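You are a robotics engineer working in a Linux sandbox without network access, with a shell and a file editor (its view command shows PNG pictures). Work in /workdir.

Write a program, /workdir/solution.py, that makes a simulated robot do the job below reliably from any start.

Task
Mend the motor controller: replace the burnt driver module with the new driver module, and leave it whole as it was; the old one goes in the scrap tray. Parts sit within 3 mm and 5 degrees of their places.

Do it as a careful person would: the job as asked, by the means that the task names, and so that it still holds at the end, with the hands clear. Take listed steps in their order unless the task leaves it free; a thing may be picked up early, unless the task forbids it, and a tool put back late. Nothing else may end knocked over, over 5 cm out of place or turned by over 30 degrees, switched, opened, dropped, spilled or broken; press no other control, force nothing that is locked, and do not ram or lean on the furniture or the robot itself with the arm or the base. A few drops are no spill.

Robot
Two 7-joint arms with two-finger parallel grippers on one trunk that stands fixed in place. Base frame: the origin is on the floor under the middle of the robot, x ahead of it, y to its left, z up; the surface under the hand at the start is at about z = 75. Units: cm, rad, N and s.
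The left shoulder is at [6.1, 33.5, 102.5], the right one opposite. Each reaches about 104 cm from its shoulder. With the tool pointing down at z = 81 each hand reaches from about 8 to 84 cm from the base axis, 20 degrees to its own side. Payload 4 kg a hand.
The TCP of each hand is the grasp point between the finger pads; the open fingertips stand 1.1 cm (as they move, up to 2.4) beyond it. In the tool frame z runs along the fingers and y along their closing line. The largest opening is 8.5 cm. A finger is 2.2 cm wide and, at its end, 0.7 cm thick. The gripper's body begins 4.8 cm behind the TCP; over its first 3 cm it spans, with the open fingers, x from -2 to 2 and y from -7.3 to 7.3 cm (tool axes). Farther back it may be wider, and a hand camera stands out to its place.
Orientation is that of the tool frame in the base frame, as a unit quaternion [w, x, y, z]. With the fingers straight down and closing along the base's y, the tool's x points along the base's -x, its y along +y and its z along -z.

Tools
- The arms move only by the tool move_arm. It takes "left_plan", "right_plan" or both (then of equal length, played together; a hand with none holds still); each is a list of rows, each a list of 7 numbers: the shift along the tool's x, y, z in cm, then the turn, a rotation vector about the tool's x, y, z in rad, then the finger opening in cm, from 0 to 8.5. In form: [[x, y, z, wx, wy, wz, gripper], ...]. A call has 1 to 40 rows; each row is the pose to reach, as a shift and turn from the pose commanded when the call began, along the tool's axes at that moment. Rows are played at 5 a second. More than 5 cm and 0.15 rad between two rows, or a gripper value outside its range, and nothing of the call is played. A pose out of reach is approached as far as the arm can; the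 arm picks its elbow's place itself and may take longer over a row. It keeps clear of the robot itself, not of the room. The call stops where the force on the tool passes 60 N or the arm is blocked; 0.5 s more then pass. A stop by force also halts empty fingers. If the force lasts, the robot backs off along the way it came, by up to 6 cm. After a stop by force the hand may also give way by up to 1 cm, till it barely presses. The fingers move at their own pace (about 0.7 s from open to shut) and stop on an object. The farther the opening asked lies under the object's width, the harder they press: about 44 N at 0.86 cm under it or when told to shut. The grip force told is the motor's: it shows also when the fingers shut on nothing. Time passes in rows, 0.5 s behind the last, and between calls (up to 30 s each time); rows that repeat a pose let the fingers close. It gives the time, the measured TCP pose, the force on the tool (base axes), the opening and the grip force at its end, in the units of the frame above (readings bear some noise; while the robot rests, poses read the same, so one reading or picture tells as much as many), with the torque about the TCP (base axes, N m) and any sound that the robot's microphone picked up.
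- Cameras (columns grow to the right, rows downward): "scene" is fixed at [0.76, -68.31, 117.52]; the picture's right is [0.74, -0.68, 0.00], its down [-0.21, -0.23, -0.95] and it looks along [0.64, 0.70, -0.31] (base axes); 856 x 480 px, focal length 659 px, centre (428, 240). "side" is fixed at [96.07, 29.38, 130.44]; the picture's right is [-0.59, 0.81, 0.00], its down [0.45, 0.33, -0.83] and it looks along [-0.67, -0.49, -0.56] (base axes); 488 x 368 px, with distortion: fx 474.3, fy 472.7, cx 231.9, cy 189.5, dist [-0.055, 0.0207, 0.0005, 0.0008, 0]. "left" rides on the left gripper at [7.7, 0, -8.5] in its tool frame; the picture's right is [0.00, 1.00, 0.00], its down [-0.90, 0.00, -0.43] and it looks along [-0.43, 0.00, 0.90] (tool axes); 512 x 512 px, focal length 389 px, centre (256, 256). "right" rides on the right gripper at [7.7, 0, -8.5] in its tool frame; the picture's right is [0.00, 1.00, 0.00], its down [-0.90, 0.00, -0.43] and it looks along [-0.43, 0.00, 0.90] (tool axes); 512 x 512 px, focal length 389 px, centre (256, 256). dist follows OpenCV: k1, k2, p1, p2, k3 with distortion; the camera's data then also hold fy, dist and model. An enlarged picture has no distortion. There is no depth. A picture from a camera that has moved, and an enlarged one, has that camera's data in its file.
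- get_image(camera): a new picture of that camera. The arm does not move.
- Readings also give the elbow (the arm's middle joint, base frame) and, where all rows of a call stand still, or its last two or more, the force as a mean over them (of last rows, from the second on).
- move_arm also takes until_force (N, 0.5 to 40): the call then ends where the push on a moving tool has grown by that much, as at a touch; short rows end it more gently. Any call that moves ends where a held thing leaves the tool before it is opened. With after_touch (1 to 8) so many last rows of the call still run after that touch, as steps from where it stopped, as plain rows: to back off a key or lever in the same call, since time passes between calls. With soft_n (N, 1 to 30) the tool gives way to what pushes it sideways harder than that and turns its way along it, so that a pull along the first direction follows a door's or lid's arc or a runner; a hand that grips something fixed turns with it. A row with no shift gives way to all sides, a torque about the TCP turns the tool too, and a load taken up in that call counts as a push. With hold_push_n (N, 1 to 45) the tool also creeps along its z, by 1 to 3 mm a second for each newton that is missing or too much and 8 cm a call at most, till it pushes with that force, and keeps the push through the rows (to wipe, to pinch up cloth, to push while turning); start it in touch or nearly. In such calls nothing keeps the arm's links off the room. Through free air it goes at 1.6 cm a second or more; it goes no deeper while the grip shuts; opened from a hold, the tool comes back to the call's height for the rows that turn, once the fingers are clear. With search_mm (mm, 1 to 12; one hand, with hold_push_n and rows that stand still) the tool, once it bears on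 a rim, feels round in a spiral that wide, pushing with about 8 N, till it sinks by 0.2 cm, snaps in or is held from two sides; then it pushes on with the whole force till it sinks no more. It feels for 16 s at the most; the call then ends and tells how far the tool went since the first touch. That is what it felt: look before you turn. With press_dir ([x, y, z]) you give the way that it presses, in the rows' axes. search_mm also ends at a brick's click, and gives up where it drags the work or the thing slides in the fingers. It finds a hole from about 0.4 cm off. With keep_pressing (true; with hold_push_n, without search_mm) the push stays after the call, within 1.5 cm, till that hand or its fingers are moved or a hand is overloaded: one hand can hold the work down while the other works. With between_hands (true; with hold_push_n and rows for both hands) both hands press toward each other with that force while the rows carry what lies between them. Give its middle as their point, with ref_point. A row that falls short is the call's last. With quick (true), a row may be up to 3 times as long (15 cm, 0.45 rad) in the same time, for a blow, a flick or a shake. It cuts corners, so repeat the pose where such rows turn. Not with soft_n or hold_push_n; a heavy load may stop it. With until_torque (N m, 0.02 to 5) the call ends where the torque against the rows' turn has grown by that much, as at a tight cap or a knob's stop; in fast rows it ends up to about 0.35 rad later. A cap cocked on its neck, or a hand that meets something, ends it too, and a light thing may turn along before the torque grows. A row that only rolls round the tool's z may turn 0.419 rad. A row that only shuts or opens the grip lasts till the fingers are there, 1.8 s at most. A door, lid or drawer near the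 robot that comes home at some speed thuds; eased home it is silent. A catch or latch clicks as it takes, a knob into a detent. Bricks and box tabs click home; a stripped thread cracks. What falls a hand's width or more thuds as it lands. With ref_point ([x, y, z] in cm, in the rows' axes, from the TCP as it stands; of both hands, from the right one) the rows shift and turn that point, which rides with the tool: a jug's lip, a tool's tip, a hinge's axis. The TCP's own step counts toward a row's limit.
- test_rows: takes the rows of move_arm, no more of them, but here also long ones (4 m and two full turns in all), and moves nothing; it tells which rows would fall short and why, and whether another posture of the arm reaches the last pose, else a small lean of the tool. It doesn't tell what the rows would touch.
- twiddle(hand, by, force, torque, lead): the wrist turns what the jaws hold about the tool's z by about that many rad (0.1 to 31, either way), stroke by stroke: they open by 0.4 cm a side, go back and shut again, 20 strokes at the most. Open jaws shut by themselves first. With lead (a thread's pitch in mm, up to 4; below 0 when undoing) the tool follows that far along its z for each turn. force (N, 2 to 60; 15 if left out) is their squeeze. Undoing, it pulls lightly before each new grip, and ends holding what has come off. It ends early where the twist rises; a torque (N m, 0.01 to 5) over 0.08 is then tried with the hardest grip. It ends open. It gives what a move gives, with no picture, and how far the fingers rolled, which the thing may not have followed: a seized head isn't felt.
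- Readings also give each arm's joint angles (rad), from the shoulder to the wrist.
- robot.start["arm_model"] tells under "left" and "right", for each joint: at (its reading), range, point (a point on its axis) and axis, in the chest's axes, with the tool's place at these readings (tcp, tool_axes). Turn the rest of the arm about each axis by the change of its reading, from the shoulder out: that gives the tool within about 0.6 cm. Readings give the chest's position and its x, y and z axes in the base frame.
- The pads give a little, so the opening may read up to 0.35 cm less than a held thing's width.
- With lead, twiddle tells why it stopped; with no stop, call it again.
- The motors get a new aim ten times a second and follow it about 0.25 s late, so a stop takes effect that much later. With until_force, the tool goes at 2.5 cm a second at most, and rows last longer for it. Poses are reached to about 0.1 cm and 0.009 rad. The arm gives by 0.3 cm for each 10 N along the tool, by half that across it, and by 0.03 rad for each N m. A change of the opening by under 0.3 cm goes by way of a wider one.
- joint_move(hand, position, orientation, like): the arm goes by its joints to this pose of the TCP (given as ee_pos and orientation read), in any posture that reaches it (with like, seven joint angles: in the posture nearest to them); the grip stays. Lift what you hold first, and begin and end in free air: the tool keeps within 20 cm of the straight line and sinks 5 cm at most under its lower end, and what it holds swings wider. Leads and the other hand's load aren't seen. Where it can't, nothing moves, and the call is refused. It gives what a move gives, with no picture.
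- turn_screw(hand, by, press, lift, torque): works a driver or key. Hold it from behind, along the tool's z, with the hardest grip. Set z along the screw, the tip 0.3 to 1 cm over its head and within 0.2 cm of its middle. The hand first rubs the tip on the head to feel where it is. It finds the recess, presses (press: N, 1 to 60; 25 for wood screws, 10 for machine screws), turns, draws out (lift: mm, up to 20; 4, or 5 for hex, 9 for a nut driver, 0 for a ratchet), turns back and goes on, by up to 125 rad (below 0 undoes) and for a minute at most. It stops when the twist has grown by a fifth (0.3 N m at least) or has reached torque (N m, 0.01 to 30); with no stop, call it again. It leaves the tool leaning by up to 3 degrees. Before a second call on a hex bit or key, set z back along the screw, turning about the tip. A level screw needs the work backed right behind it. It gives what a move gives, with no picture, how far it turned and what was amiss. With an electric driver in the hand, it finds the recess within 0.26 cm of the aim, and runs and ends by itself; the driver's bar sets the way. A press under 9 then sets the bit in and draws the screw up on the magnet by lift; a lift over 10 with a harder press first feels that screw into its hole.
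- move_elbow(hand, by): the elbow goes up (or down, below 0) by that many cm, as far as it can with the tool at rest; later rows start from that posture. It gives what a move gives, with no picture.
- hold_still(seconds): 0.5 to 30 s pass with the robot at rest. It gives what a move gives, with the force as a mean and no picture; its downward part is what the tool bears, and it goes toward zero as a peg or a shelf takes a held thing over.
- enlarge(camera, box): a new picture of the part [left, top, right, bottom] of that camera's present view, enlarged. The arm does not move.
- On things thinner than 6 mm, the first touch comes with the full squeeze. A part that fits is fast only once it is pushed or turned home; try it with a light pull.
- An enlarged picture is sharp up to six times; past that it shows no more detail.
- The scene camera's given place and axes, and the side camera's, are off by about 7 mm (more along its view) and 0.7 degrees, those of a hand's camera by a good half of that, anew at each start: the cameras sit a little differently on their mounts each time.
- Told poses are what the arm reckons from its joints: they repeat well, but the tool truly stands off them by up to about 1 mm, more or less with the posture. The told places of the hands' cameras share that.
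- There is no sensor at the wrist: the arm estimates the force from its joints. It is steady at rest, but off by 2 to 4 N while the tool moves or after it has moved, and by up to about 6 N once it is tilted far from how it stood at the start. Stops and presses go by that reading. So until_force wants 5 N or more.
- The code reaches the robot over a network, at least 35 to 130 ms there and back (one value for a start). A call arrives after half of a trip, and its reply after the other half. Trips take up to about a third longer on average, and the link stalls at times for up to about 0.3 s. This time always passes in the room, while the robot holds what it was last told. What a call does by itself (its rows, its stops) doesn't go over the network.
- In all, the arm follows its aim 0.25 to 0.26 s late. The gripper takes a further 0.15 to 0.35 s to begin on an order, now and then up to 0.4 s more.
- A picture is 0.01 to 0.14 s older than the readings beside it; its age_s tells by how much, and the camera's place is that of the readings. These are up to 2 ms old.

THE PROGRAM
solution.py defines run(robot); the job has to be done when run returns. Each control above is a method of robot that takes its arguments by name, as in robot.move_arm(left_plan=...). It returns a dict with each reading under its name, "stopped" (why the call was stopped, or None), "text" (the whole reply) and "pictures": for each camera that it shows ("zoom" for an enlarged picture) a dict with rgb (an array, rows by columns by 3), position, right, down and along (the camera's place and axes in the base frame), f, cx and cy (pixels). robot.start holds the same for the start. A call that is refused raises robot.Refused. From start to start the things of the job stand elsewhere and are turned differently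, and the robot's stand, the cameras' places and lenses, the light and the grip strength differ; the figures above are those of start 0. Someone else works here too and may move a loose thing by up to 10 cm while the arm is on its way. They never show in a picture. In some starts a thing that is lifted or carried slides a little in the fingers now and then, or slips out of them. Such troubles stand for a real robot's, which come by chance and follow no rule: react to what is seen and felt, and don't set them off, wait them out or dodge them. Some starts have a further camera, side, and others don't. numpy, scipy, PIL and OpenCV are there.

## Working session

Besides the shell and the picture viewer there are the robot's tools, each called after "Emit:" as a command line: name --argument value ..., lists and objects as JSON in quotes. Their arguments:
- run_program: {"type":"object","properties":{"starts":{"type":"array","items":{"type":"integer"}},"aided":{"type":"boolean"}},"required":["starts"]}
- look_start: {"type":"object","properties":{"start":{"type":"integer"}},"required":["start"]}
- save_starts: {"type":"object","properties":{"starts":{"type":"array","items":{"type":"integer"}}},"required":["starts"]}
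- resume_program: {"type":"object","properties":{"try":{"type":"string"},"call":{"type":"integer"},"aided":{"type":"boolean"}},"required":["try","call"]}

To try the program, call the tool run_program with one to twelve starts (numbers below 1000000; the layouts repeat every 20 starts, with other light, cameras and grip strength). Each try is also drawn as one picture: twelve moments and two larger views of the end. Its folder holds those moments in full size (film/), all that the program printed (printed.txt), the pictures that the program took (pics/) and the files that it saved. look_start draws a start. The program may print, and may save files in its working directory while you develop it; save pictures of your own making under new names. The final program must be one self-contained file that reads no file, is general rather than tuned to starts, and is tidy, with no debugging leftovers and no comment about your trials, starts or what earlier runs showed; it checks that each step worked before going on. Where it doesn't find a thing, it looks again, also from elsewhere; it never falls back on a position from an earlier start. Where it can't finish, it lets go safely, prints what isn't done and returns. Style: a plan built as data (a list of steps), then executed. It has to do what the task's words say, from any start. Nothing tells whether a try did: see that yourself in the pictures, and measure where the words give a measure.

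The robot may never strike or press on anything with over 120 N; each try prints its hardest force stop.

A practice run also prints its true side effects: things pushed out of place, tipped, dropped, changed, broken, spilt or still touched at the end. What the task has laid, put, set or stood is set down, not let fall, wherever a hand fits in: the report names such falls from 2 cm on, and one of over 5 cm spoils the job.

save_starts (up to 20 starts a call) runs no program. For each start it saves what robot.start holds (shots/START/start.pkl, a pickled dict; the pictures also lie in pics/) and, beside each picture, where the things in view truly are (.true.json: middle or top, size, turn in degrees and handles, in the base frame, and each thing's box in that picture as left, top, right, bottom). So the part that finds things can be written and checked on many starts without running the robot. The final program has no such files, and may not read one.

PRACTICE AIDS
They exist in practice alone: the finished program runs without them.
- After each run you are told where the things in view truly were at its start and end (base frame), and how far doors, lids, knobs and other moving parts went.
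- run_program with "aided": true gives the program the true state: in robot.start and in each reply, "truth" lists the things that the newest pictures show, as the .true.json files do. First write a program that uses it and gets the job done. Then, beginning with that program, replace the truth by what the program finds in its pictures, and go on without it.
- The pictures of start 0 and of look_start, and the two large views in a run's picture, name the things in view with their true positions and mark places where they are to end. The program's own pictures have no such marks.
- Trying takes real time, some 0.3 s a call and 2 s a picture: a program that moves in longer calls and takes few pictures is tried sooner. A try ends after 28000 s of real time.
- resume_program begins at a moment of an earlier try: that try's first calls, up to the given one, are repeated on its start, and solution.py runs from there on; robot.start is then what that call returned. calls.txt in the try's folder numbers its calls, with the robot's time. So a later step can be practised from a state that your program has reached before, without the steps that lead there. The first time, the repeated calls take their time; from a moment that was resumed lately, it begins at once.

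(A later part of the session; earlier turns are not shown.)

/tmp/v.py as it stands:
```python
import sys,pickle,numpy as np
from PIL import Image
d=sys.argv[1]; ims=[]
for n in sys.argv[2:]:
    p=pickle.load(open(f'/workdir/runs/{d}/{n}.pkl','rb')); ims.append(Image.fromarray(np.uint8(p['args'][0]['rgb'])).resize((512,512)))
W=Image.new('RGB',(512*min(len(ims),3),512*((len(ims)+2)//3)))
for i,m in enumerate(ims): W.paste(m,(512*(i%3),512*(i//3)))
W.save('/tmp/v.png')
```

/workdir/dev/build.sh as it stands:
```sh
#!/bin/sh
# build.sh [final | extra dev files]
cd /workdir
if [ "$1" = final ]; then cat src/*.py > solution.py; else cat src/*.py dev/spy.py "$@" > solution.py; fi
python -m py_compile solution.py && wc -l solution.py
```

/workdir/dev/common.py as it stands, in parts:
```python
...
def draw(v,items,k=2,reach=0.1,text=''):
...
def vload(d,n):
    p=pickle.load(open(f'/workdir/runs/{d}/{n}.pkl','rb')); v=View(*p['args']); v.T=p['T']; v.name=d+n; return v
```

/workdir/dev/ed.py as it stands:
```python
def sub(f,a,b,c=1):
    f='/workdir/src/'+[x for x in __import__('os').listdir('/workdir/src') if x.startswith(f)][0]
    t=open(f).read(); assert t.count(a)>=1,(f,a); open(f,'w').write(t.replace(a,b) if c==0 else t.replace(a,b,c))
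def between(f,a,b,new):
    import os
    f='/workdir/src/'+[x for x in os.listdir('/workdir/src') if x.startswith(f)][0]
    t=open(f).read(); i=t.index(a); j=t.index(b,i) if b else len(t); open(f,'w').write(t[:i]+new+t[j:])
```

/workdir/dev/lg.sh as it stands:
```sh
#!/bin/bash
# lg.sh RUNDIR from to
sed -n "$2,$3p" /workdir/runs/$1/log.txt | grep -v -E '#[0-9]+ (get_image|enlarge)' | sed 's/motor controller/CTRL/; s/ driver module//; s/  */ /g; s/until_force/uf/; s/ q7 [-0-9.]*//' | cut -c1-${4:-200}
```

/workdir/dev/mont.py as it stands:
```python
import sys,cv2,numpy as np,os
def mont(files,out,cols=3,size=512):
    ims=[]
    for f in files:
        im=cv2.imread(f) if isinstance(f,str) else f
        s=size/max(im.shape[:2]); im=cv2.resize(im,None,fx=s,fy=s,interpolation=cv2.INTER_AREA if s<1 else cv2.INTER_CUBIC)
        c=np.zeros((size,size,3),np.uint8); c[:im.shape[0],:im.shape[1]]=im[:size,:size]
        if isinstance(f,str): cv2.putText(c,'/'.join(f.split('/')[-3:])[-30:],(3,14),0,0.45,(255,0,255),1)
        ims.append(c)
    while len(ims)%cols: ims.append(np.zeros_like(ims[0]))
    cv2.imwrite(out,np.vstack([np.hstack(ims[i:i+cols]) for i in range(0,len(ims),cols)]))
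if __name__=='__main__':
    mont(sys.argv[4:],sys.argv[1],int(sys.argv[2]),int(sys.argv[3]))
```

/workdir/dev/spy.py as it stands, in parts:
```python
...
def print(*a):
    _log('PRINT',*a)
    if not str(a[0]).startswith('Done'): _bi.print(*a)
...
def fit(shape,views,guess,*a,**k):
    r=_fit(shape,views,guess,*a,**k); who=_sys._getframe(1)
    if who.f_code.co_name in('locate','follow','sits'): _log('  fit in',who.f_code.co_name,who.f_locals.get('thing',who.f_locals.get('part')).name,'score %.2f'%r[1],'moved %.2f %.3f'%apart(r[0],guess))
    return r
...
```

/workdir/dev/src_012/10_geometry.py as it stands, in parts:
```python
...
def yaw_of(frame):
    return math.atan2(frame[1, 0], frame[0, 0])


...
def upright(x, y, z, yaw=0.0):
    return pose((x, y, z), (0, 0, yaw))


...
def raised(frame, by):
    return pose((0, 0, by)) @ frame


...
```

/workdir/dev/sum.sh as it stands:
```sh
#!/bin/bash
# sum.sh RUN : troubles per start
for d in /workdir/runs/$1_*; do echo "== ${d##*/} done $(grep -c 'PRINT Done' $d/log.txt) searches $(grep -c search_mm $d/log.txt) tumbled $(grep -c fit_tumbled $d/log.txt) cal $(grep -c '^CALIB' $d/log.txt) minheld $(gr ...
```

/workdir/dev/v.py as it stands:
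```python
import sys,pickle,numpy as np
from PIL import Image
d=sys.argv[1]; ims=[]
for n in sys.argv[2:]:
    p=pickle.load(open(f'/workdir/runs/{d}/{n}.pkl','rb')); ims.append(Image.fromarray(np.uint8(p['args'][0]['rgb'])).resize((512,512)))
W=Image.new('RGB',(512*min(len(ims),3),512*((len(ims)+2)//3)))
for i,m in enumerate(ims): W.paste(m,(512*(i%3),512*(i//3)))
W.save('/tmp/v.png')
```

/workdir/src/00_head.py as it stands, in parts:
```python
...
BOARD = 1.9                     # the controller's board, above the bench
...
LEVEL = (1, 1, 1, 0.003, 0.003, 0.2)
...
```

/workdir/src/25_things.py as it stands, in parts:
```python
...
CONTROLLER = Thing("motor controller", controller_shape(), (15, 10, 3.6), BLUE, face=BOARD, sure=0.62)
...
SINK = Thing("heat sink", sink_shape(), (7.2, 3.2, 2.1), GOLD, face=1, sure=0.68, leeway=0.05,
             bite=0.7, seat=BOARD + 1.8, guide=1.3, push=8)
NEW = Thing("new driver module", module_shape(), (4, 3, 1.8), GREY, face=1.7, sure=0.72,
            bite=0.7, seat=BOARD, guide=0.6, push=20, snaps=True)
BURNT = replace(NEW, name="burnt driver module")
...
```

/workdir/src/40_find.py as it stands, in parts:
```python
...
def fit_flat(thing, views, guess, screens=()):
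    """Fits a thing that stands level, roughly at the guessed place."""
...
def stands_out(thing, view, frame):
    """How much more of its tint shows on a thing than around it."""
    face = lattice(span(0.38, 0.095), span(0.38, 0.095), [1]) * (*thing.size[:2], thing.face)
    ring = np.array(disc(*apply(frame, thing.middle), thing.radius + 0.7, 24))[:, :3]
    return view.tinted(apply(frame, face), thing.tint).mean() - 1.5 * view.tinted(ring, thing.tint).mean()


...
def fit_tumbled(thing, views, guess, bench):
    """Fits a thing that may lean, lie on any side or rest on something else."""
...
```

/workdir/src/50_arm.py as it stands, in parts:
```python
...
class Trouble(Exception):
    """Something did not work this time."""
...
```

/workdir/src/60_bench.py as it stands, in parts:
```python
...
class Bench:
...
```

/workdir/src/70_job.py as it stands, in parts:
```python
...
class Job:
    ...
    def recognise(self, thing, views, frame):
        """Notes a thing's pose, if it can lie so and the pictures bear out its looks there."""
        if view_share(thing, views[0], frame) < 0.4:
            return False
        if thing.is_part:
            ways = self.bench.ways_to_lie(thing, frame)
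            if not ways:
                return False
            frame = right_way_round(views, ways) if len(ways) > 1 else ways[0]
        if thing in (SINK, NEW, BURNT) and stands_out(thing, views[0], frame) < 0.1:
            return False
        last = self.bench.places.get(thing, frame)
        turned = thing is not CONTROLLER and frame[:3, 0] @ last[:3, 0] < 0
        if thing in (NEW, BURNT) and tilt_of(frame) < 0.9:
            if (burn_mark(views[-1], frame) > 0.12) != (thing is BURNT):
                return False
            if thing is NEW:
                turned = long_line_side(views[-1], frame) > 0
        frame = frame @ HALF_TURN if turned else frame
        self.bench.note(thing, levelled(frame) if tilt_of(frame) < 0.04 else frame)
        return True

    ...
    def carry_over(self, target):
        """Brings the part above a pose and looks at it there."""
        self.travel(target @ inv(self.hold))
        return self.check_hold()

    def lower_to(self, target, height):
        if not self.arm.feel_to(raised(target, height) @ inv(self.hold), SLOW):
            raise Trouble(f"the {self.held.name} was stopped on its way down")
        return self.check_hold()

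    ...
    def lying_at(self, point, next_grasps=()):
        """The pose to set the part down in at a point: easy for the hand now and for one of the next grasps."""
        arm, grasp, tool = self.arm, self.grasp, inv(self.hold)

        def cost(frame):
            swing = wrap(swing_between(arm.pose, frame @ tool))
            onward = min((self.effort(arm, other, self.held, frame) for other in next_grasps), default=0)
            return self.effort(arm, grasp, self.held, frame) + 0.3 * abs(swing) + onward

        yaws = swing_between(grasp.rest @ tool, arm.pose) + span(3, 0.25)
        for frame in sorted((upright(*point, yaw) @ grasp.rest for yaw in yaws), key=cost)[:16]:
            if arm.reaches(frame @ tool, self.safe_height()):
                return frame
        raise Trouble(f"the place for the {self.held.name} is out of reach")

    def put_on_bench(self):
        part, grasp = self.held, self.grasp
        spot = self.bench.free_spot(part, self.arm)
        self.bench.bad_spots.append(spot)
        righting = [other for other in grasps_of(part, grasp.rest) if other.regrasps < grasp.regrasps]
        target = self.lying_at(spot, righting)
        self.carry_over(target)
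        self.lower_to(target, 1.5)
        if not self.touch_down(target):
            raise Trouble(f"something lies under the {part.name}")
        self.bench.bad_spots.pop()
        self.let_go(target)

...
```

```bash
cd /workdir && dev/lg.sh 019_start35 101 150 210; python dev/v.py 019_start23 v253 v254 v256 v257
```

```text
 #60 r 3 [0. 0. 0. 0. 0. 0. 8.5] -> [64.35, -32.5, 89.04] F [1.8, 0.6, -0.2] gap 8.52 t 121.8 
ADVANCE clear guard aside on the bench
 #61 r 10 [ 0. 0. -0. 0.01 -1.06 -0. 8.5 ] -> [64.36, -32.41, 88.98] F [0.4, 1.2, -2.5] gap 8.52 t 124.4 
 #62 r 5 [ 2.17 0.29 -0.03 -0.01 -0. -0.43 8.5 ] -> [65.59, -30.66, 89.01] F [2.6, -0.6, -1.5] gap 8.52 t 126.0 
 fit_flat clear guard ['v063', 'v064'] score 0.25 [67.35 -31.36 79.51 y-17.8 t0.0] moved 0.25 0.310 err [ 1.95 -0.86 2.26] y9.2 (t90)
 #65 r 10 [ 0.1 -0.08 0.01 0. -0. -1.08 8.5 ] -> [65.47, -30.51, 89.02] F [1.6, 1.5, -3.0] gap 8.52 t 128.9 
 fit_tumbled clear guard ['v063', 'v064', 'v066', 'v067'] score 0.77 [67.43 -31.49 79.53 y160.0 t89.8] moved 0.13 0.038 err [0.03 0.04 0.04] y7.0 (t90)
CHOOSE_GRASP clear guard aside on the bench
 #68 test_rows every row is in reach
 grasp right 5.6 False regrasps 0.0 leans 60 -30
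 #69 r 13 [ 0.82 0. -0. -0. 0.01 1.62 7.2 ] -> [64.76, -30.18, 89.03] F [1.1, -1.2, -2.8] gap 7.25 t 158.5 
 #70 r 13 [-0.04 -0.76 -0. -0. 0. 1.5 7.2 ] -> [64.02, -29.79, 89.02] F [2.2, -0.1, -0.7] gap 7.25 t 161.6 
 #71 r 10 [ 0.03 -0.04 -0.02 -0. 1.04 -0. 7.2 ] -> [64.12, -29.7, 89.06] F [-0.6, 2.9, 0.0] gap 7.25 t 164.4 
 #72 r 23 [-7.47 0.09 4.32 -0. 0. -0. 7.2 ] {'uf': 10.480678126833979} -> [64.07, -29.86, 80.38] F [0.6, -0.7, -1.7] gap 7.25 t 169.6 
 fit in follow clear guard score 0.72 moved 0.07 0.010
 #74 r 2 [-0.03 -0.06 -0.1 0.01 0. 0. 7.2 ] {'uf': 10.502680765861452} -> [64.06, -29.77, 80.41] F [-0.6, 1.8, -1.5] gap 7.25 t 170.6 
 #75 r 2 [-0.02 0.05 -0.06 0. 0. 0.01 7.2 ] {'uf': 10.502680765861452} -> [63.93, -29.81, 80.41] F [-1.0, 1.4, -0.2] gap 7.25 t 171.6 
 #76 r 3 [0. 0. 0. 0. 0. 0. 4.6] -> [63.94, -29.76, 80.46] F [0.2, 1.7, 0.5] gap 5.59 t 173.3 
 * clear guard [65.4, -30.5, 79.5] -2.0 90
 #77 r 6 [ 0.86 -0.01 -0.5 -0. -0. 0. 4.6 ] {'uf': 30} -> [63.93, -29.8, 81.44] F [0.2, 0.3, -1.3] gap 5.59 t 175.1 
 * clear guard [65.4, -30.5, 80.5] 6.0 90
PUT_ON_BENCH
 #78 test_rows every row is in reach
 #79 r 5 [ 6.43 -0.09 -3.72 0. -0. -0. 4.6 ] -> [63.86, -29.78, 88.91] F [0.9, 0.3, -1.0] gap 5.64 t 176.9 
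 * clear guard [65.4, -30.5, 86.2] -23.0 103
 #80 r 10 [ 0. -0.01 0.08 -0.01 -1.05 0. 4.6 ] -> [63.97, -29.74, 88.9] F [2.5, 0.8, -0.9] gap 5.64 t 179.7 
 * clear guard [62.7, -29.1, 86.0] 153.0 43
 #81 r 11 [ 2.47 0.64 0.05 -0.01 -0.01 1.26 4.6 ] -> [65.86, -31.45, 88.73] F [0.8, 1.1, -0.9] gap 5.59 t 182.5 
 * clear guard [66.0, -30.1, 85.6] 81.0 47
 #82 r 6 [-0.02 -0.02 -0.14 0.01 -0.52 -0. 4.6 ] -> [65.85, -31.44, 88.9] F [3.4, 0.0, -1.8] gap 5.59 t 184.2 
 * clear guard [66.2, -28.8, 86.9] 81.0 16
 fit_held clear guard v083 score 0.67 [66.13 -29.58 84.67 y80.7 t19.1] moved 1.13 0.336 err [-0.05 -0.05 -0.1 ] y-0.3 (t16)
PRINT Trying again: the clear guard has turned in the fingers.
RECOVER
 #84 r 3 [0. 0. 0. 0. 0. 0. 4.6] -> [65.89, -31.47, 88.91] F [4.0, -1.4, -1.1] gap 5.59 t 185.7 
 #85 r 2 [-0.84 0.01 -1.46 -0. 0. 0. 4.6 ] -> [65.85, -31.47, 90.59] F [2.1, 1.2, -2.0] gap 5.59 t 186.7 
 * clear guard [66.3, -28.8, 88.6] 81.0 17
ADVANCE clear guard aside on the bench
PUT_ON_BENCH
 #86 test_rows every row is in reach
 #87 r 6 [-0. 0. -0. 0. 0.53 -0. 4.6 ] -> [65.87, -31.5, 90.65] F [3.2, 1.4, -1.9] gap 5.59 t 188.6 
 * clear guard [66.1, -30.2, 87.6] 80.0 47
 #88 r 12 [-8.94 18.06 -0.05 -0.01 0. -0.01 4.6 ] -> [49.43, -19.74, 90.62] F [1.6, 1.1, -2.0] gap 4.63 t 192.0 stopped in row 12 (right hand): the held thing left the tool; the commanded pose is now the measur
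 >> heard: thud, thud
```

View /tmp/v.png

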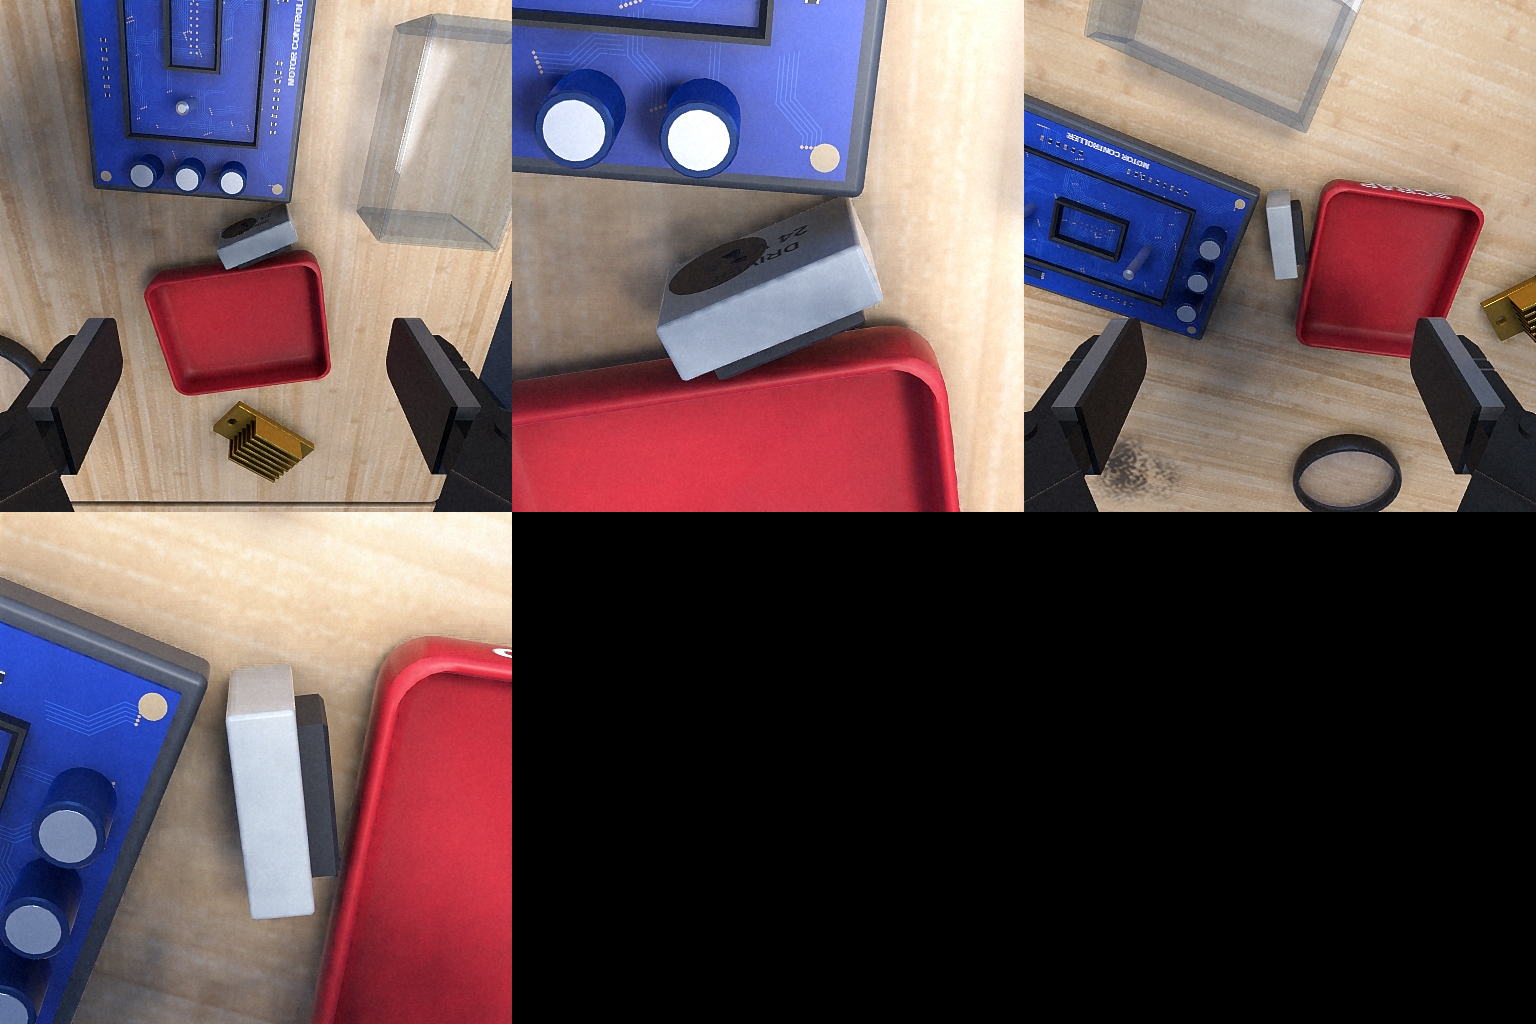

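```bash
cd /workdir && cat > /tmp/e.py <<'E'
exec(open('dev/ed.py').read())
sub('25','face=1.7, sure=0.72','face=1.4, sure=0.72')
sub('70','''        if thing in (SINK, NEW, BURNT) and stands_out(thing, views[0], frame) < 0.1:''',
'''        if thing in (SINK, NEW, BURNT) and max(stands_out(thing, view, frame) for view in views) < 0.1:''')
sub('70','''        raise Trouble(f"the place for the {self.held.name} is out of reach")''','''        self.bench.bad_spots.append(point)
        raise Trouble(f"the place for the {self.held.name} is out of reach")''')
sub('70','''        self.bench.bad_spots.append(spot)
        righting =''','''        righting =''')
sub('70','''        self.carry_over(target)
        self.lower_to(target, 1.5)
''','''        self.carry_over(target)
        self.bench.bad_spots.append(spot)
        self.lower_to(target, 1.5)
''')
E
python /tmp/e.py; grep -n "bad_spots" src/*.py
cat > /tmp/t.py <<'E'
exec(open('/workdir/dev/common.py').read())
vs=[vload('019_start23',n) for n in('v253','v254','v256','v257')]
b=Bench(); b.level=74.98
f,s=fit_tumbled(BURNT,vs,upright(53.74,16.41,74.98,0.19),b)
print(s,[round(stands_out(BURNT,v,f),2) for v in vs])
E
python /tmp/t.py; dev/build.sh
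```

```text
src/60_bench.py:11:        self.bad_spots = []
src/60_bench.py:57:        for spot in self.bad_spots:
src/70_job.py:289:        self.bench.bad_spots.append(point)
src/70_job.py:298:        self.bench.bad_spots.append(spot)
src/70_job.py:302:        self.bench.bad_spots.pop()
0.8160284359706518 [np.float64(0.29), np.float64(0.27), np.float64(0.94), np.float64(0.88)]
1512 solution.py
```

Emit:
run_program --starts '[27,55,34,42,43,44,46,48]' --aided true

```text
start 27: the program ran to its end; ended at 293 s after 182 calls; force stops 0; side effects: none; picture: runs/020_start27/film.png
truly, at the start (base frame, cm): heat sink middle [51.5, -11.5, 79.7], turned -90.0 degrees; new driver module middle [69.8, -15.2, 75.9], turned -8.0 degrees; clear guard middle [51.5, -11.5, 79.1], turned -90.0 degrees; burnt driver module middle [51.5, -11.5, 77.8], turned -90.0 degrees; scrap top [46.8, 3.5, 75.4], turned -83.0 degrees; scrap tray middle [46.8, 3.5, 76.0], turned -83.0 degrees; module pad middle [52.0, -25.0, 75.3], turned -90.0 degrees; motor controller middle [51.5, -11.5, 77.5], turned -90.0 degrees; magnifying glass middle [72.0, 10.0, 75.9], turned -160.0 degrees; controller board middle [72.0, -40.0, 75.8], turned -83.0 degrees; debug plug middle [66.0, 37.0, 76.2], turned -90.0 degrees; cross screwdriver middle [74.0, -21.5, 76.5], turned -175.0 degrees
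truly, at the end (base frame, cm): heat sink middle [51.5, -11.5, 79.7], turned -90.0 degrees; new driver module middle [51.5, -11.6, 77.8], turned -90.0 degrees; clear guard middle [51.5, -11.5, 79.1], turned -90.0 degrees; burnt driver module middle [46.7, 4.0, 76.3], turned -90.0 degrees; scrap top [46.8, 3.5, 75.4], turned -83.0 degrees; module pad middle [52.0, -25.0, 75.3], turned -90.0 degrees; black needle probe middle [65.9, 43.6, 78.3], turned -90.0 degrees; yellow needle probe middle [65.9, 47.2, 78.3], turned -90.0 degrees; debug plug middle [66.0, 37.0, 76.2], turned -90.0 degrees; solder wire dispenser middle [63.5, -52.8, 75.8], turned 2.0 degrees; probe holder middle [68.0, 49.0, 76.9], turned -90.0 degrees; motor controller middle [51.5, -11.5, 77.5], turned -90.0 degrees; knurled nut middle [72.0, 37.0, 75.7], turned -90.0 degrees
Trying again: the burnt driver module is no longer between the fingers.
Trying again: the right hand was stopped on its way.

start 55: the program ran to its end; ended at 276 s after 160 calls; force stops 0; side effects: none; picture: runs/020_start55/film.png
truly, at the start (base frame, cm): heat sink middle [61.5, -6.5, 79.7], turned -90.0 degrees; new driver module middle [70.6, -9.5, 75.9], turned -164.0 degrees; clear guard middle [61.5, -6.5, 79.1], turned -90.0 degrees; burnt driver module middle [61.5, -6.5, 77.8], turned -90.0 degrees; scrap top [57.0, 8.2, 75.4], turned -75.0 degrees; scrap tray middle [57.0, 8.2, 76.0], turned -75.0 degrees; motor controller middle [61.5, -6.5, 77.5], turned -90.0 degrees; module pad middle [62.0, -20.0, 75.3], turned -90.0 degrees; magnifying glass middle [82.0, 15.0, 75.9], turned -160.0 degrees; debug plug middle [76.0, 42.0, 76.2], turned -90.0 degrees; solder wire dispenser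 middle [73.5, -47.8, 75.8], turned 2.0 degrees
truly, at the end (base frame, cm): heat sink middle [61.6, -6.6, 79.7], turned -90.0 degrees; new driver module middle [61.5, -6.6, 77.8], turned -90.0 degrees; clear guard middle [61.5, -6.6, 79.1], turned -90.0 degrees; burnt driver module middle [57.1, 8.2, 76.3], turned -91.0 degrees; scrap top [57.0, 8.2, 75.4], turned -75.0 degrees; module pad middle [62.0, -20.0, 75.3], turned -90.0 degrees

start 34: the program ran to its end; ended at 242 s after 156 calls; force stops 0; side effects: none; picture: runs/020_start34/film.png
truly, at the start (base frame, cm): heat sink middle [46.5, -11.5, 79.7], turned -90.0 degrees; new driver module middle [56.5, -35.0, 75.9], turned 15.0 degrees; clear guard middle [46.5, -11.5, 79.1], turned -90.0 degrees; burnt driver module middle [46.5, -11.5, 77.8], turned -90.0 degrees; scrap top [49.7, 5.8, 75.4], turned -87.0 degrees; scrap tray middle [49.7, 5.8, 76.0], turned -87.0 degrees; module pad middle [47.0, -25.0, 75.3], turned -90.0 degrees; motor controller middle [46.5, -11.5, 77.5], turned -90.0 degrees; magnifying glass middle [67.0, 10.0, 75.9], turned -160.0 degrees; controller board middle [67.0, -40.0, 75.8], turned -83.0 degrees; cross screwdriver middle [69.0, -21.5, 76.5], turned -175.0 degrees; solder wire dispenser middle [58.5, -52.8, 75.8], turned 2.0 degrees
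truly, at the end (base frame, cm): heat sink middle [46.4, -11.6, 79.7], turned -90.0 degrees; new driver module middle [46.5, -11.5, 77.8], turned -90.0 degrees; clear guard middle [46.5, -11.5, 79.1], turned -90.0 degrees; burnt driver module middle [49.8, 5.8, 76.3], turned -90.0 degrees; scrap top [49.7, 5.8, 75.4], turned -87.0 degrees; black needle probe middle [60.9, 43.6, 78.3], turned -90.0 degrees; module pad middle [47.0, -25.0, 75.3], turned -90.0 degrees; yellow needle probe middle [60.9, 47.2, 78.3], turned -90.0 degrees; red needle probe middle [60.9, 50.8, 78.3], turned -90.0 degrees; debug plug middle [61.0, 37.0, 76.2], turned -90.0 degrees; white needle probe middle [60.9, 54.4, 78.3], turned -90.0 degrees; green needle probe middle [65.1, 43.6, 78.3], turned -90.0 degrees; yellow needle probe middle [65.1, 47.2, 78.3], turned -90.0 degrees; probe holder middle [63.0, 49.0, 76.9], turned -90.0 degrees; red needle probe middle [65.1, 50.8, 78.3], turned -90.0 degrees; solder wire dispenser middle [58.5, -52.8, 75.8], turned 2.0 degrees

start 42: the program ran to its end; ended at 278 s after 172 calls; force stops 0; side effects: none; picture: runs/020_start42/film.png
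truly, at the start (base frame, cm): heat sink middle [61.5, 3.5, 79.7], turned -90.0 degrees; new driver module middle [55.8, -20.7, 75.9], turned 154.0 degrees; clear guard middle [61.5, 3.5, 79.1], turned -90.0 degrees; burnt driver module middle [61.5, 3.5, 77.8], turned -90.0 degrees; scrap top [61.8, 21.0, 75.4], turned -105.0 degrees; scrap tray middle [61.8, 21.0, 76.0], turned -105.0 degrees; motor controller middle [61.5, 3.5, 77.5], turned -90.0 degrees; module pad middle [62.0, -10.0, 75.3], turned -90.0 degrees; magnifying glass middle [82.0, 25.0, 75.9], turned -160.0 degrees; solder wire dispenser middle [73.5, -37.8, 75.8], turned 2.0 degrees; controller board middle [82.0, -25.0, 75.8], turned -83.0 degrees
truly, at the end (base frame, cm): heat sink middle [61.3, 3.6, 79.7], turned -90.0 degrees; new driver module middle [61.3, 3.5, 77.8], turned -91.0 degrees; clear guard middle [61.3, 3.5, 79.1], turned -90.0 degrees; burnt driver module middle [61.7, 20.7, 76.3], turned -91.0 degrees; scrap top [61.8, 21.0, 75.4], turned -105.0 degrees; scrap tray middle [61.8, 21.0, 76.0], turned -105.0 degrees

start 43: the program ran to its end; ended at 294 s after 187 calls; force stops 0; side effects: none; picture: runs/020_start43/film.png
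truly, at the start (base frame, cm): heat sink middle [56.5, 8.5, 79.7], turned -90.0 degrees; new driver module middle [43.9, 2.3, 75.9], turned -1.0 degrees; clear guard middle [56.5, 8.5, 79.1], turned -90.0 degrees; burnt driver module middle [56.5, 8.5, 77.8], turned -90.0 degrees; scrap top [54.6, 22.9, 75.4], turned -80.0 degrees; scrap tray middle [54.6, 22.9, 76.0], turned -80.0 degrees; module pad middle [57.0, -5.0, 75.3], turned -90.0 degrees; motor controller middle [56.5, 8.5, 77.5], turned -90.0 degrees; magnifying glass middle [77.0, 30.0, 75.9], turned -160.0 degrees
truly, at the end (base frame, cm): heat sink middle [56.5, 8.5, 79.7], turned -90.0 degrees; new driver module middle [56.5, 8.5, 77.8], turned -90.0 degrees; clear guard middle [56.5, 8.5, 79.1], turned -89.0 degrees; burnt driver module middle [54.7, 22.6, 76.3], turned -90.0 degrees; scrap top [54.6, 22.9, 75.4], turned -80.0 degrees; scrap tray middle [54.6, 22.9, 76.0], turned -80.0 degrees; solder wire dispenser middle [68.5, -32.8, 75.8], turned 2.0 degrees
Trying again: the left hand was stopped on its way.

start 44: the program ran to its end; ended at 237 s after 153 calls; force stops 0; side effects: none; picture: runs/020_start44/film.png
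truly, at the start (base frame, cm): heat sink middle [46.5, -1.5, 79.7], turned -90.0 degrees; new driver module middle [33.2, -8.5, 75.9], turned 121.0 degrees; clear guard middle [46.5, -1.5, 79.1], turned -90.0 degrees; burnt driver module middle [46.5, -1.5, 77.8], turned -90.0 degrees; scrap top [38.1, 13.9, 75.4], turned -116.0 degrees; module pad middle [47.0, -15.0, 75.3], turned -90.0 degrees; scrap tray middle [38.1, 13.9, 76.0], turned -116.0 degrees; controller board middle [67.0, -30.0, 75.8], turned -83.0 degrees; motor controller middle [46.5, -1.5, 77.5], turned -90.0 degrees; cross screwdriver middle [69.0, -11.5, 76.5], turned -175.0 degrees; solder wire dispenser middle [58.5, -42.8, 75.8], turned 2.0 degrees; magnifying glass middle [67.0, 20.0, 75.9], turned -160.0 degrees; antistatic brush middle [77.2, -19.0, 75.6], turned -172.0 degrees; sensor board middle [67.0, -43.0, 75.6], turned -96.0 degrees
truly, at the end (base frame, cm): heat sink middle [46.3, -1.6, 79.7], turned -90.0 degrees; new driver module middle [46.4, -1.6, 77.8], turned -90.0 degrees; clear guard middle [46.4, -1.6, 79.1], turned -90.0 degrees; burnt driver module middle [38.3, 14.2, 76.3], turned -90.0 degrees; scrap top [38.1, 14.0, 75.4], turned -116.0 degrees; solder wire dispenser middle [58.5, -42.8, 75.8], turned 2.0 degrees; black needle probe middle [60.9, 53.6, 78.3], turned -90.0 degrees; debug plug middle [61.0, 47.0, 76.2], turned -90.0 degrees; yellow needle probe middle [60.9, 57.2, 78.3], turned -90.0 degrees; scrap tray middle [38.1, 14.0, 76.0], turned -116.0 degrees; green needle probe middle [65.1, 53.6, 78.3], turned -90.0 degrees; module pad middle [47.0, -15.0, 75.3], turned -90.0 degrees; red needle probe middle [60.9, 60.8, 78.3], turned -90.0 degrees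; yellow needle probe middle [65.1, 57.2, 78.3], turned -90.0 degrees; knurled nut middle [67.0, 47.0, 75.7], turned -90.0 degrees; white needle probe middle [60.9, 64.4, 78.3], turned -90.0 degrees

start 46: the program ran to its end; ended at 283 s after 179 calls; force stops 0; side effects: none; picture: runs/020_start46/film.png
truly, at the start (base frame, cm): heat sink middle [56.5, -1.5, 79.7], turned -90.0 degrees; new driver module middle [45.0, -13.4, 76.3], turned -58.0 degrees; clear guard middle [56.5, -1.5, 79.1], turned -90.0 degrees; burnt driver module middle [56.5, -1.5, 77.8], turned -90.0 degrees; scrap top [53.1, 15.6, 75.4], turned -85.0 degrees; scrap tray middle [53.1, 15.6, 76.0], turned -85.0 degrees; module pad middle [45.2, -10.3, 75.3], turned -93.0 degrees; motor controller middle [56.5, -1.5, 77.5], turned -90.0 degrees; magnifying glass middle [77.0, 20.0, 75.9], turned -160.0 degrees; controller board middle [77.0, -30.0, 75.8], turned -83.0 degrees; cross screwdriver middle [79.0, -11.5, 76.5], turned -175.0 degrees; solder wire dispenser middle [68.5, -42.8, 75.8], turned 2.0 degrees; debug plug middle [71.0, 47.0, 76.2], turned -90.0 degrees; sensor board middle [77.0, -43.0, 75.6], turned -96.0 degrees; antistatic brush middle [87.2, -19.0, 75.6], turned -172.0 degrees
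truly, at the end (base frame, cm): heat sink middle [56.4, -1.5, 79.7], turned -90.0 degrees; new driver module middle [56.4, -1.5, 77.8], turned -90.0 degrees; clear guard middle [56.4, -1.5, 79.1], turned -90.0 degrees; burnt driver module middle [53.0, 15.6, 76.3], turned -90.0 degrees; scrap top [53.1, 15.6, 75.4], turned -85.0 degrees; scrap tray middle [53.1, 15.6, 76.0], turned -85.0 degrees; solder wire dispenser middle [68.5, -42.8, 75.8], turned 2.0 degrees; module pad middle [45.2, -10.3, 75.3], turned -93.0 degrees; black needle probe middle [70.9, 53.6, 78.3], turned -90.0 degrees; debug plug middle [71.0, 47.0, 76.2], turned -90.0 degrees

start 48: the program ran to its end; ended at 258 s after 157 calls; force stops 0; side effects: none; picture: runs/020_start48/film.png
truly, at the start (base frame, cm): heat sink middle [56.5, -11.5, 79.7], turned -90.0 degrees; new driver module middle [65.0, -28.2, 75.9], turned -105.0 degrees; clear guard middle [56.5, -11.5, 79.1], turned -90.0 degrees; burnt driver module middle [56.5, -11.5, 77.8], turned -90.0 degrees; scrap top [50.0, 2.6, 75.4], turned -98.0 degrees; scrap tray middle [50.0, 2.6, 76.0], turned -98.0 degrees; magnifying glass middle [77.0, 10.0, 75.9], turned -160.0 degrees; module pad middle [57.0, -25.0, 75.3], turned -90.0 degrees; motor controller middle [56.5, -11.5, 77.5], turned -90.0 degrees; debug plug middle [71.0, 37.0, 76.2], turned -90.0 degrees; black needle probe middle [70.9, 43.6, 78.3], turned -90.0 degrees; knurled nut middle [77.0, 37.0, 75.7], turned -90.0 degrees; green needle probe middle [75.1, 43.6, 78.3], turned -90.0 degrees; yellow needle probe middle [70.9, 47.2, 78.3], turned -90.0 degrees
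truly, at the end (base frame, cm): heat sink middle [56.4, -11.6, 79.7], turned -90.0 degrees; new driver module middle [56.4, -11.6, 77.8], turned -90.0 degrees; clear guard middle [56.4, -11.6, 79.1], turned -90.0 degrees; burnt driver module middle [49.8, 2.4, 76.3], turned -91.0 degrees; scrap top [50.0, 2.6, 75.4], turned -98.0 degrees; module pad middle [57.0, -25.0, 75.3], turned -90.0 degrees; black needle probe middle [70.9, 43.6, 78.3], turned -90.0 degrees; yellow needle probe middle [70.9, 47.2, 78.3], turned -90.0 degrees; red needle probe middle [70.9, 50.8, 78.3], turned -90.0 degrees; debug plug middle [71.0, 37.0, 76.2], turned -90.0 degrees; white needle probe middle [70.9, 54.4, 78.3], turned -90.0 degrees; motor controller middle [56.4, -11.6, 77.5], turned -90.0 degrees
truly, parts that move: extractor rotor turns from 0 (shut) to 360 (open) degrees: 0 at the start, 0 to 0 on the way, 0 at the end
Trying again: the right hand was stopped on its way.
```

```bash
cd /workdir && dev/sum.sh 020; for d in 27 43 48; do for n in $(grep -n "PRINT Trying" runs/020_start$d/log.txt | cut -d: -f1); do echo "--- $d"; dev/lg.sh 020_start$d $((n-6)) $((n)) 260; done; done
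```

```text
== 020_start27 done 6 searches 1 tumbled 1 cal 1 minheld 0.70
117:PRINT Trying again: the burnt driver module is no longer between the fingers.
142:PRINT Trying again: the right hand was stopped on its way.
== 020_start34 done 6 searches 2 tumbled 0 cal 1 minheld 0.45
== 020_start42 done 6 searches 1 tumbled 0 cal 2 minheld 0.61
== 020_start43 done 6 searches 1 tumbled 0 cal 2 minheld 0.62
247:PRINT Trying again: the left hand was stopped on its way.
== 020_start44 done 6 searches 1 tumbled 0 cal 1 minheld 0.59
== 020_start46 done 6 searches 1 tumbled 1 cal 2 minheld 0.64
== 020_start48 done 6 searches 1 tumbled 1 cal 1 minheld 0.58
50:PRINT Trying again: the right hand was stopped on its way.
== 020_start55 done 6 searches 1 tumbled 1 cal 1 minheld 0.67
--- 27
CHOOSE_GRASP burnt into the scrap tray
 #62 test_rows every row is in reach
 grasp right 3.0 True regrasps 0.0 leans 0 0
 #63 r 19 [ 0.01 -0.03 6.98 -0. 0. -0.01 4.6 ] {'uf': 7.0} -> [51.49, -11.61, 79.98] F [-1.5, 0.0, 1.7] gap 4.61 t 100.5 
 fit_flat CTRL ['v064'] score 0.43 [51.01 -11.62 75.00 y-93.4 t0.0] moved 0.38 0.062 err [-0.49 -0.12 0. ] y-3.4 (t0)
PRINT Trying again: the burnt is no longer between the fingers.
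--- 27
 * burnt [51.5, -11.5, 79.0] -90.0 0
PUT_IN_TRAY
 #75 test_rows every row is in reach
 #76 r 4 [ 3.9 0.01 -3.87 0. 0. 0. 2. ] -> [51.42, -13.08, 86.73] F [-0.6, -0.9, -3.3] gap 2.01 t 118.6 
 * burnt [51.5, -11.4, 78.2] -90.0 15
 #77 r 8 [-0.02 0.03 0.06 0. -0.79 -0. 2. ] -> [51.29, -12.88, 86.79] F [-1.2, 0.8, -1.5] gap 2.01 t 119.5 stopped in row 2 (right hand): the held thing left the tool; the commanded pose is now the measured one
PRINT Trying again: the right hand was stopped on its way.
--- 43
 #132 l 3 [0. 0. 0. 0. 0. 0. 2.2] -> [69.06, 17.05, 78.05] F [2.0, 1.1, 0.2] gap 3.18 t 209.8 
 #133 l 9 [-0.01 0.01 -1.9 0. -0. -0. 2.2 ] {'uf': 30} -> [69.1, 17.07, 79.92] F [0.8, 0.4, -2.6] gap 3.18 t 212.2 
 * heat sink [69.1, 17.0, 77.9] -91.0 0
PUT_ON_SEAT
 #134 l 4 [-0.03 0.01 -4.76 0. -0. -0. 2.2 ] -> [69.06, 17.07, 84.68] F [0.6, -0.1, -0.8] gap 2.18 t 214.1 stopped in row 4 (left hand): the held thing left the tool; the commanded pose is now the measured one
 * heat sink [68.8, 17.8, 76.0] -97.0 0
PRINT Trying again: the left hand was stopped on its way.
--- 48
PUT_ON_BENCH
 #25 test_rows every row is in reach
 #26 r 3 [-0.01 0.01 -3.83 0. -0. 0. 4.6 ] -> [56.49, -11.56, 85.35] F [-0.1, -1.7, -0.1] gap 5.6 t 39.9 
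 * clear guard [56.5, -11.6, 83.9] -90.0 0
 #27 r 14 [-22.6 -8.45 0.01 0. 0. 0. 4.6 ] -> [48.05, -34.16, 85.35] F [-0.7, 0.5, 2.2] gap 4.63 t 43.5 stopped in row 14 (right hand): the held thing left the tool; the commanded pose is now the measured one
 * clear guard [50.2, -28.6, 77.2] -90.0 0
PRINT Trying again: the right hand was stopped on its way.
```

```bash
cd /workdir && cat > /tmp/t.py <<'E'
exec(open('/workdir/dev/common.py').read())
v=vload('020_start27','v064')
g=upright(51.49,-11.55,75.0,-math.pi/2)
scr=[(BURNT.shape,raised(g,BOARD))]
f,s=fit(CONTROLLER.shape,[v],g,LEVEL,screens=scr)
print(f[:3,3],np.degrees(yaw_of(f)),s)
f2,s2=fit_flat(CONTROLLER,[v],g,scr); print(f2[:3,3],np.degrees(yaw_of(f2)),s2)
cv2.imwrite('/tmp/v.png',draw(v,[(CONTROLLER.shape,f,scr)]))
E
python /tmp/t.py; dev/lg.sh 020_start27 117 175 200 | grep -v '^ #'; grep -h "fit_flat motor" runs/020_*/log.txt | awk '{print $6}' | sort | head -20 | tr '\n' ' '
```

```text
[ 51.391 -11.62   75.041] -89.84661130888432 0.9331080913543701
[ 51.316 -11.617  75.271] -89.98804017617775 0.5891586542129517
PRINT Trying again: the burnt is no longer between the fingers.
RECOVER
ADVANCE burnt into the scrap tray
 fit_flat CTRL ['v067'] score 0.94 [51.39 -11.57 75.03 y-89.8 t0.1] moved 0.02 0.003 err [-0.11 -0.08 0.03] y0.2 (t0)
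 fit in locate burnt score 0.90 moved 0.01 0.001
CHOOSE_GRASP burnt into the scrap tray
 grasp right 3.0 False regrasps 0.0 leans 45 45
 fit_flat CTRL ['v072'] score 0.97 [51.39 -11.57 74.96 y-89.9 t0.1] moved 0.07 0.002 err [-0.12 -0.07 -0.04] y0.1 (t0)
 >> heard: pop
 * burnt [51.5, -11.5, 79.0] -90.0 0
PUT_IN_TRAY
 * burnt [51.5, -11.4, 78.2] -90.0 15
PRINT Trying again: the right hand was stopped on its way.
RECOVER
ADVANCE burnt into the scrap tray
 fit_flat burnt ['v084', 'v085'] score 0.99 [53.04 -11.10 75.04 y-89.8 t0.0] moved 1.70 0.004 err [ 1.54 0.3 -2.26] y0.2 (t15)
 fit_tumbled burnt ['v084', 'v085', 'v087', 'v088'] score 0.94 [51.39 -11.68 77.41 y90.1 t15.5] moved 2.38 3.140 err [-0.11 -0.04 0.08] y0.1 (t15)
 stands_out 0.63
 stands_out -0.81
 stands_out 0.57
 stands_out -0.88
CHOOSE_GRASP burnt into the scrap tray
 grasp right 3.0 True regrasps 0.0 leans -16 0
 fit in follow burnt score 0.95 moved 0.09 0.024
 * burnt [51.4, -11.4, 79.5] -90.0 15
PUT_IN_TRAY
0.43 0.87 0.88 0.88 0.89 0.90 0.90 0.90 0.91 0.91 0.91 0.91 0.91 0.91 0.91 0.91 0.91 0.91 0.91 0.91 
```

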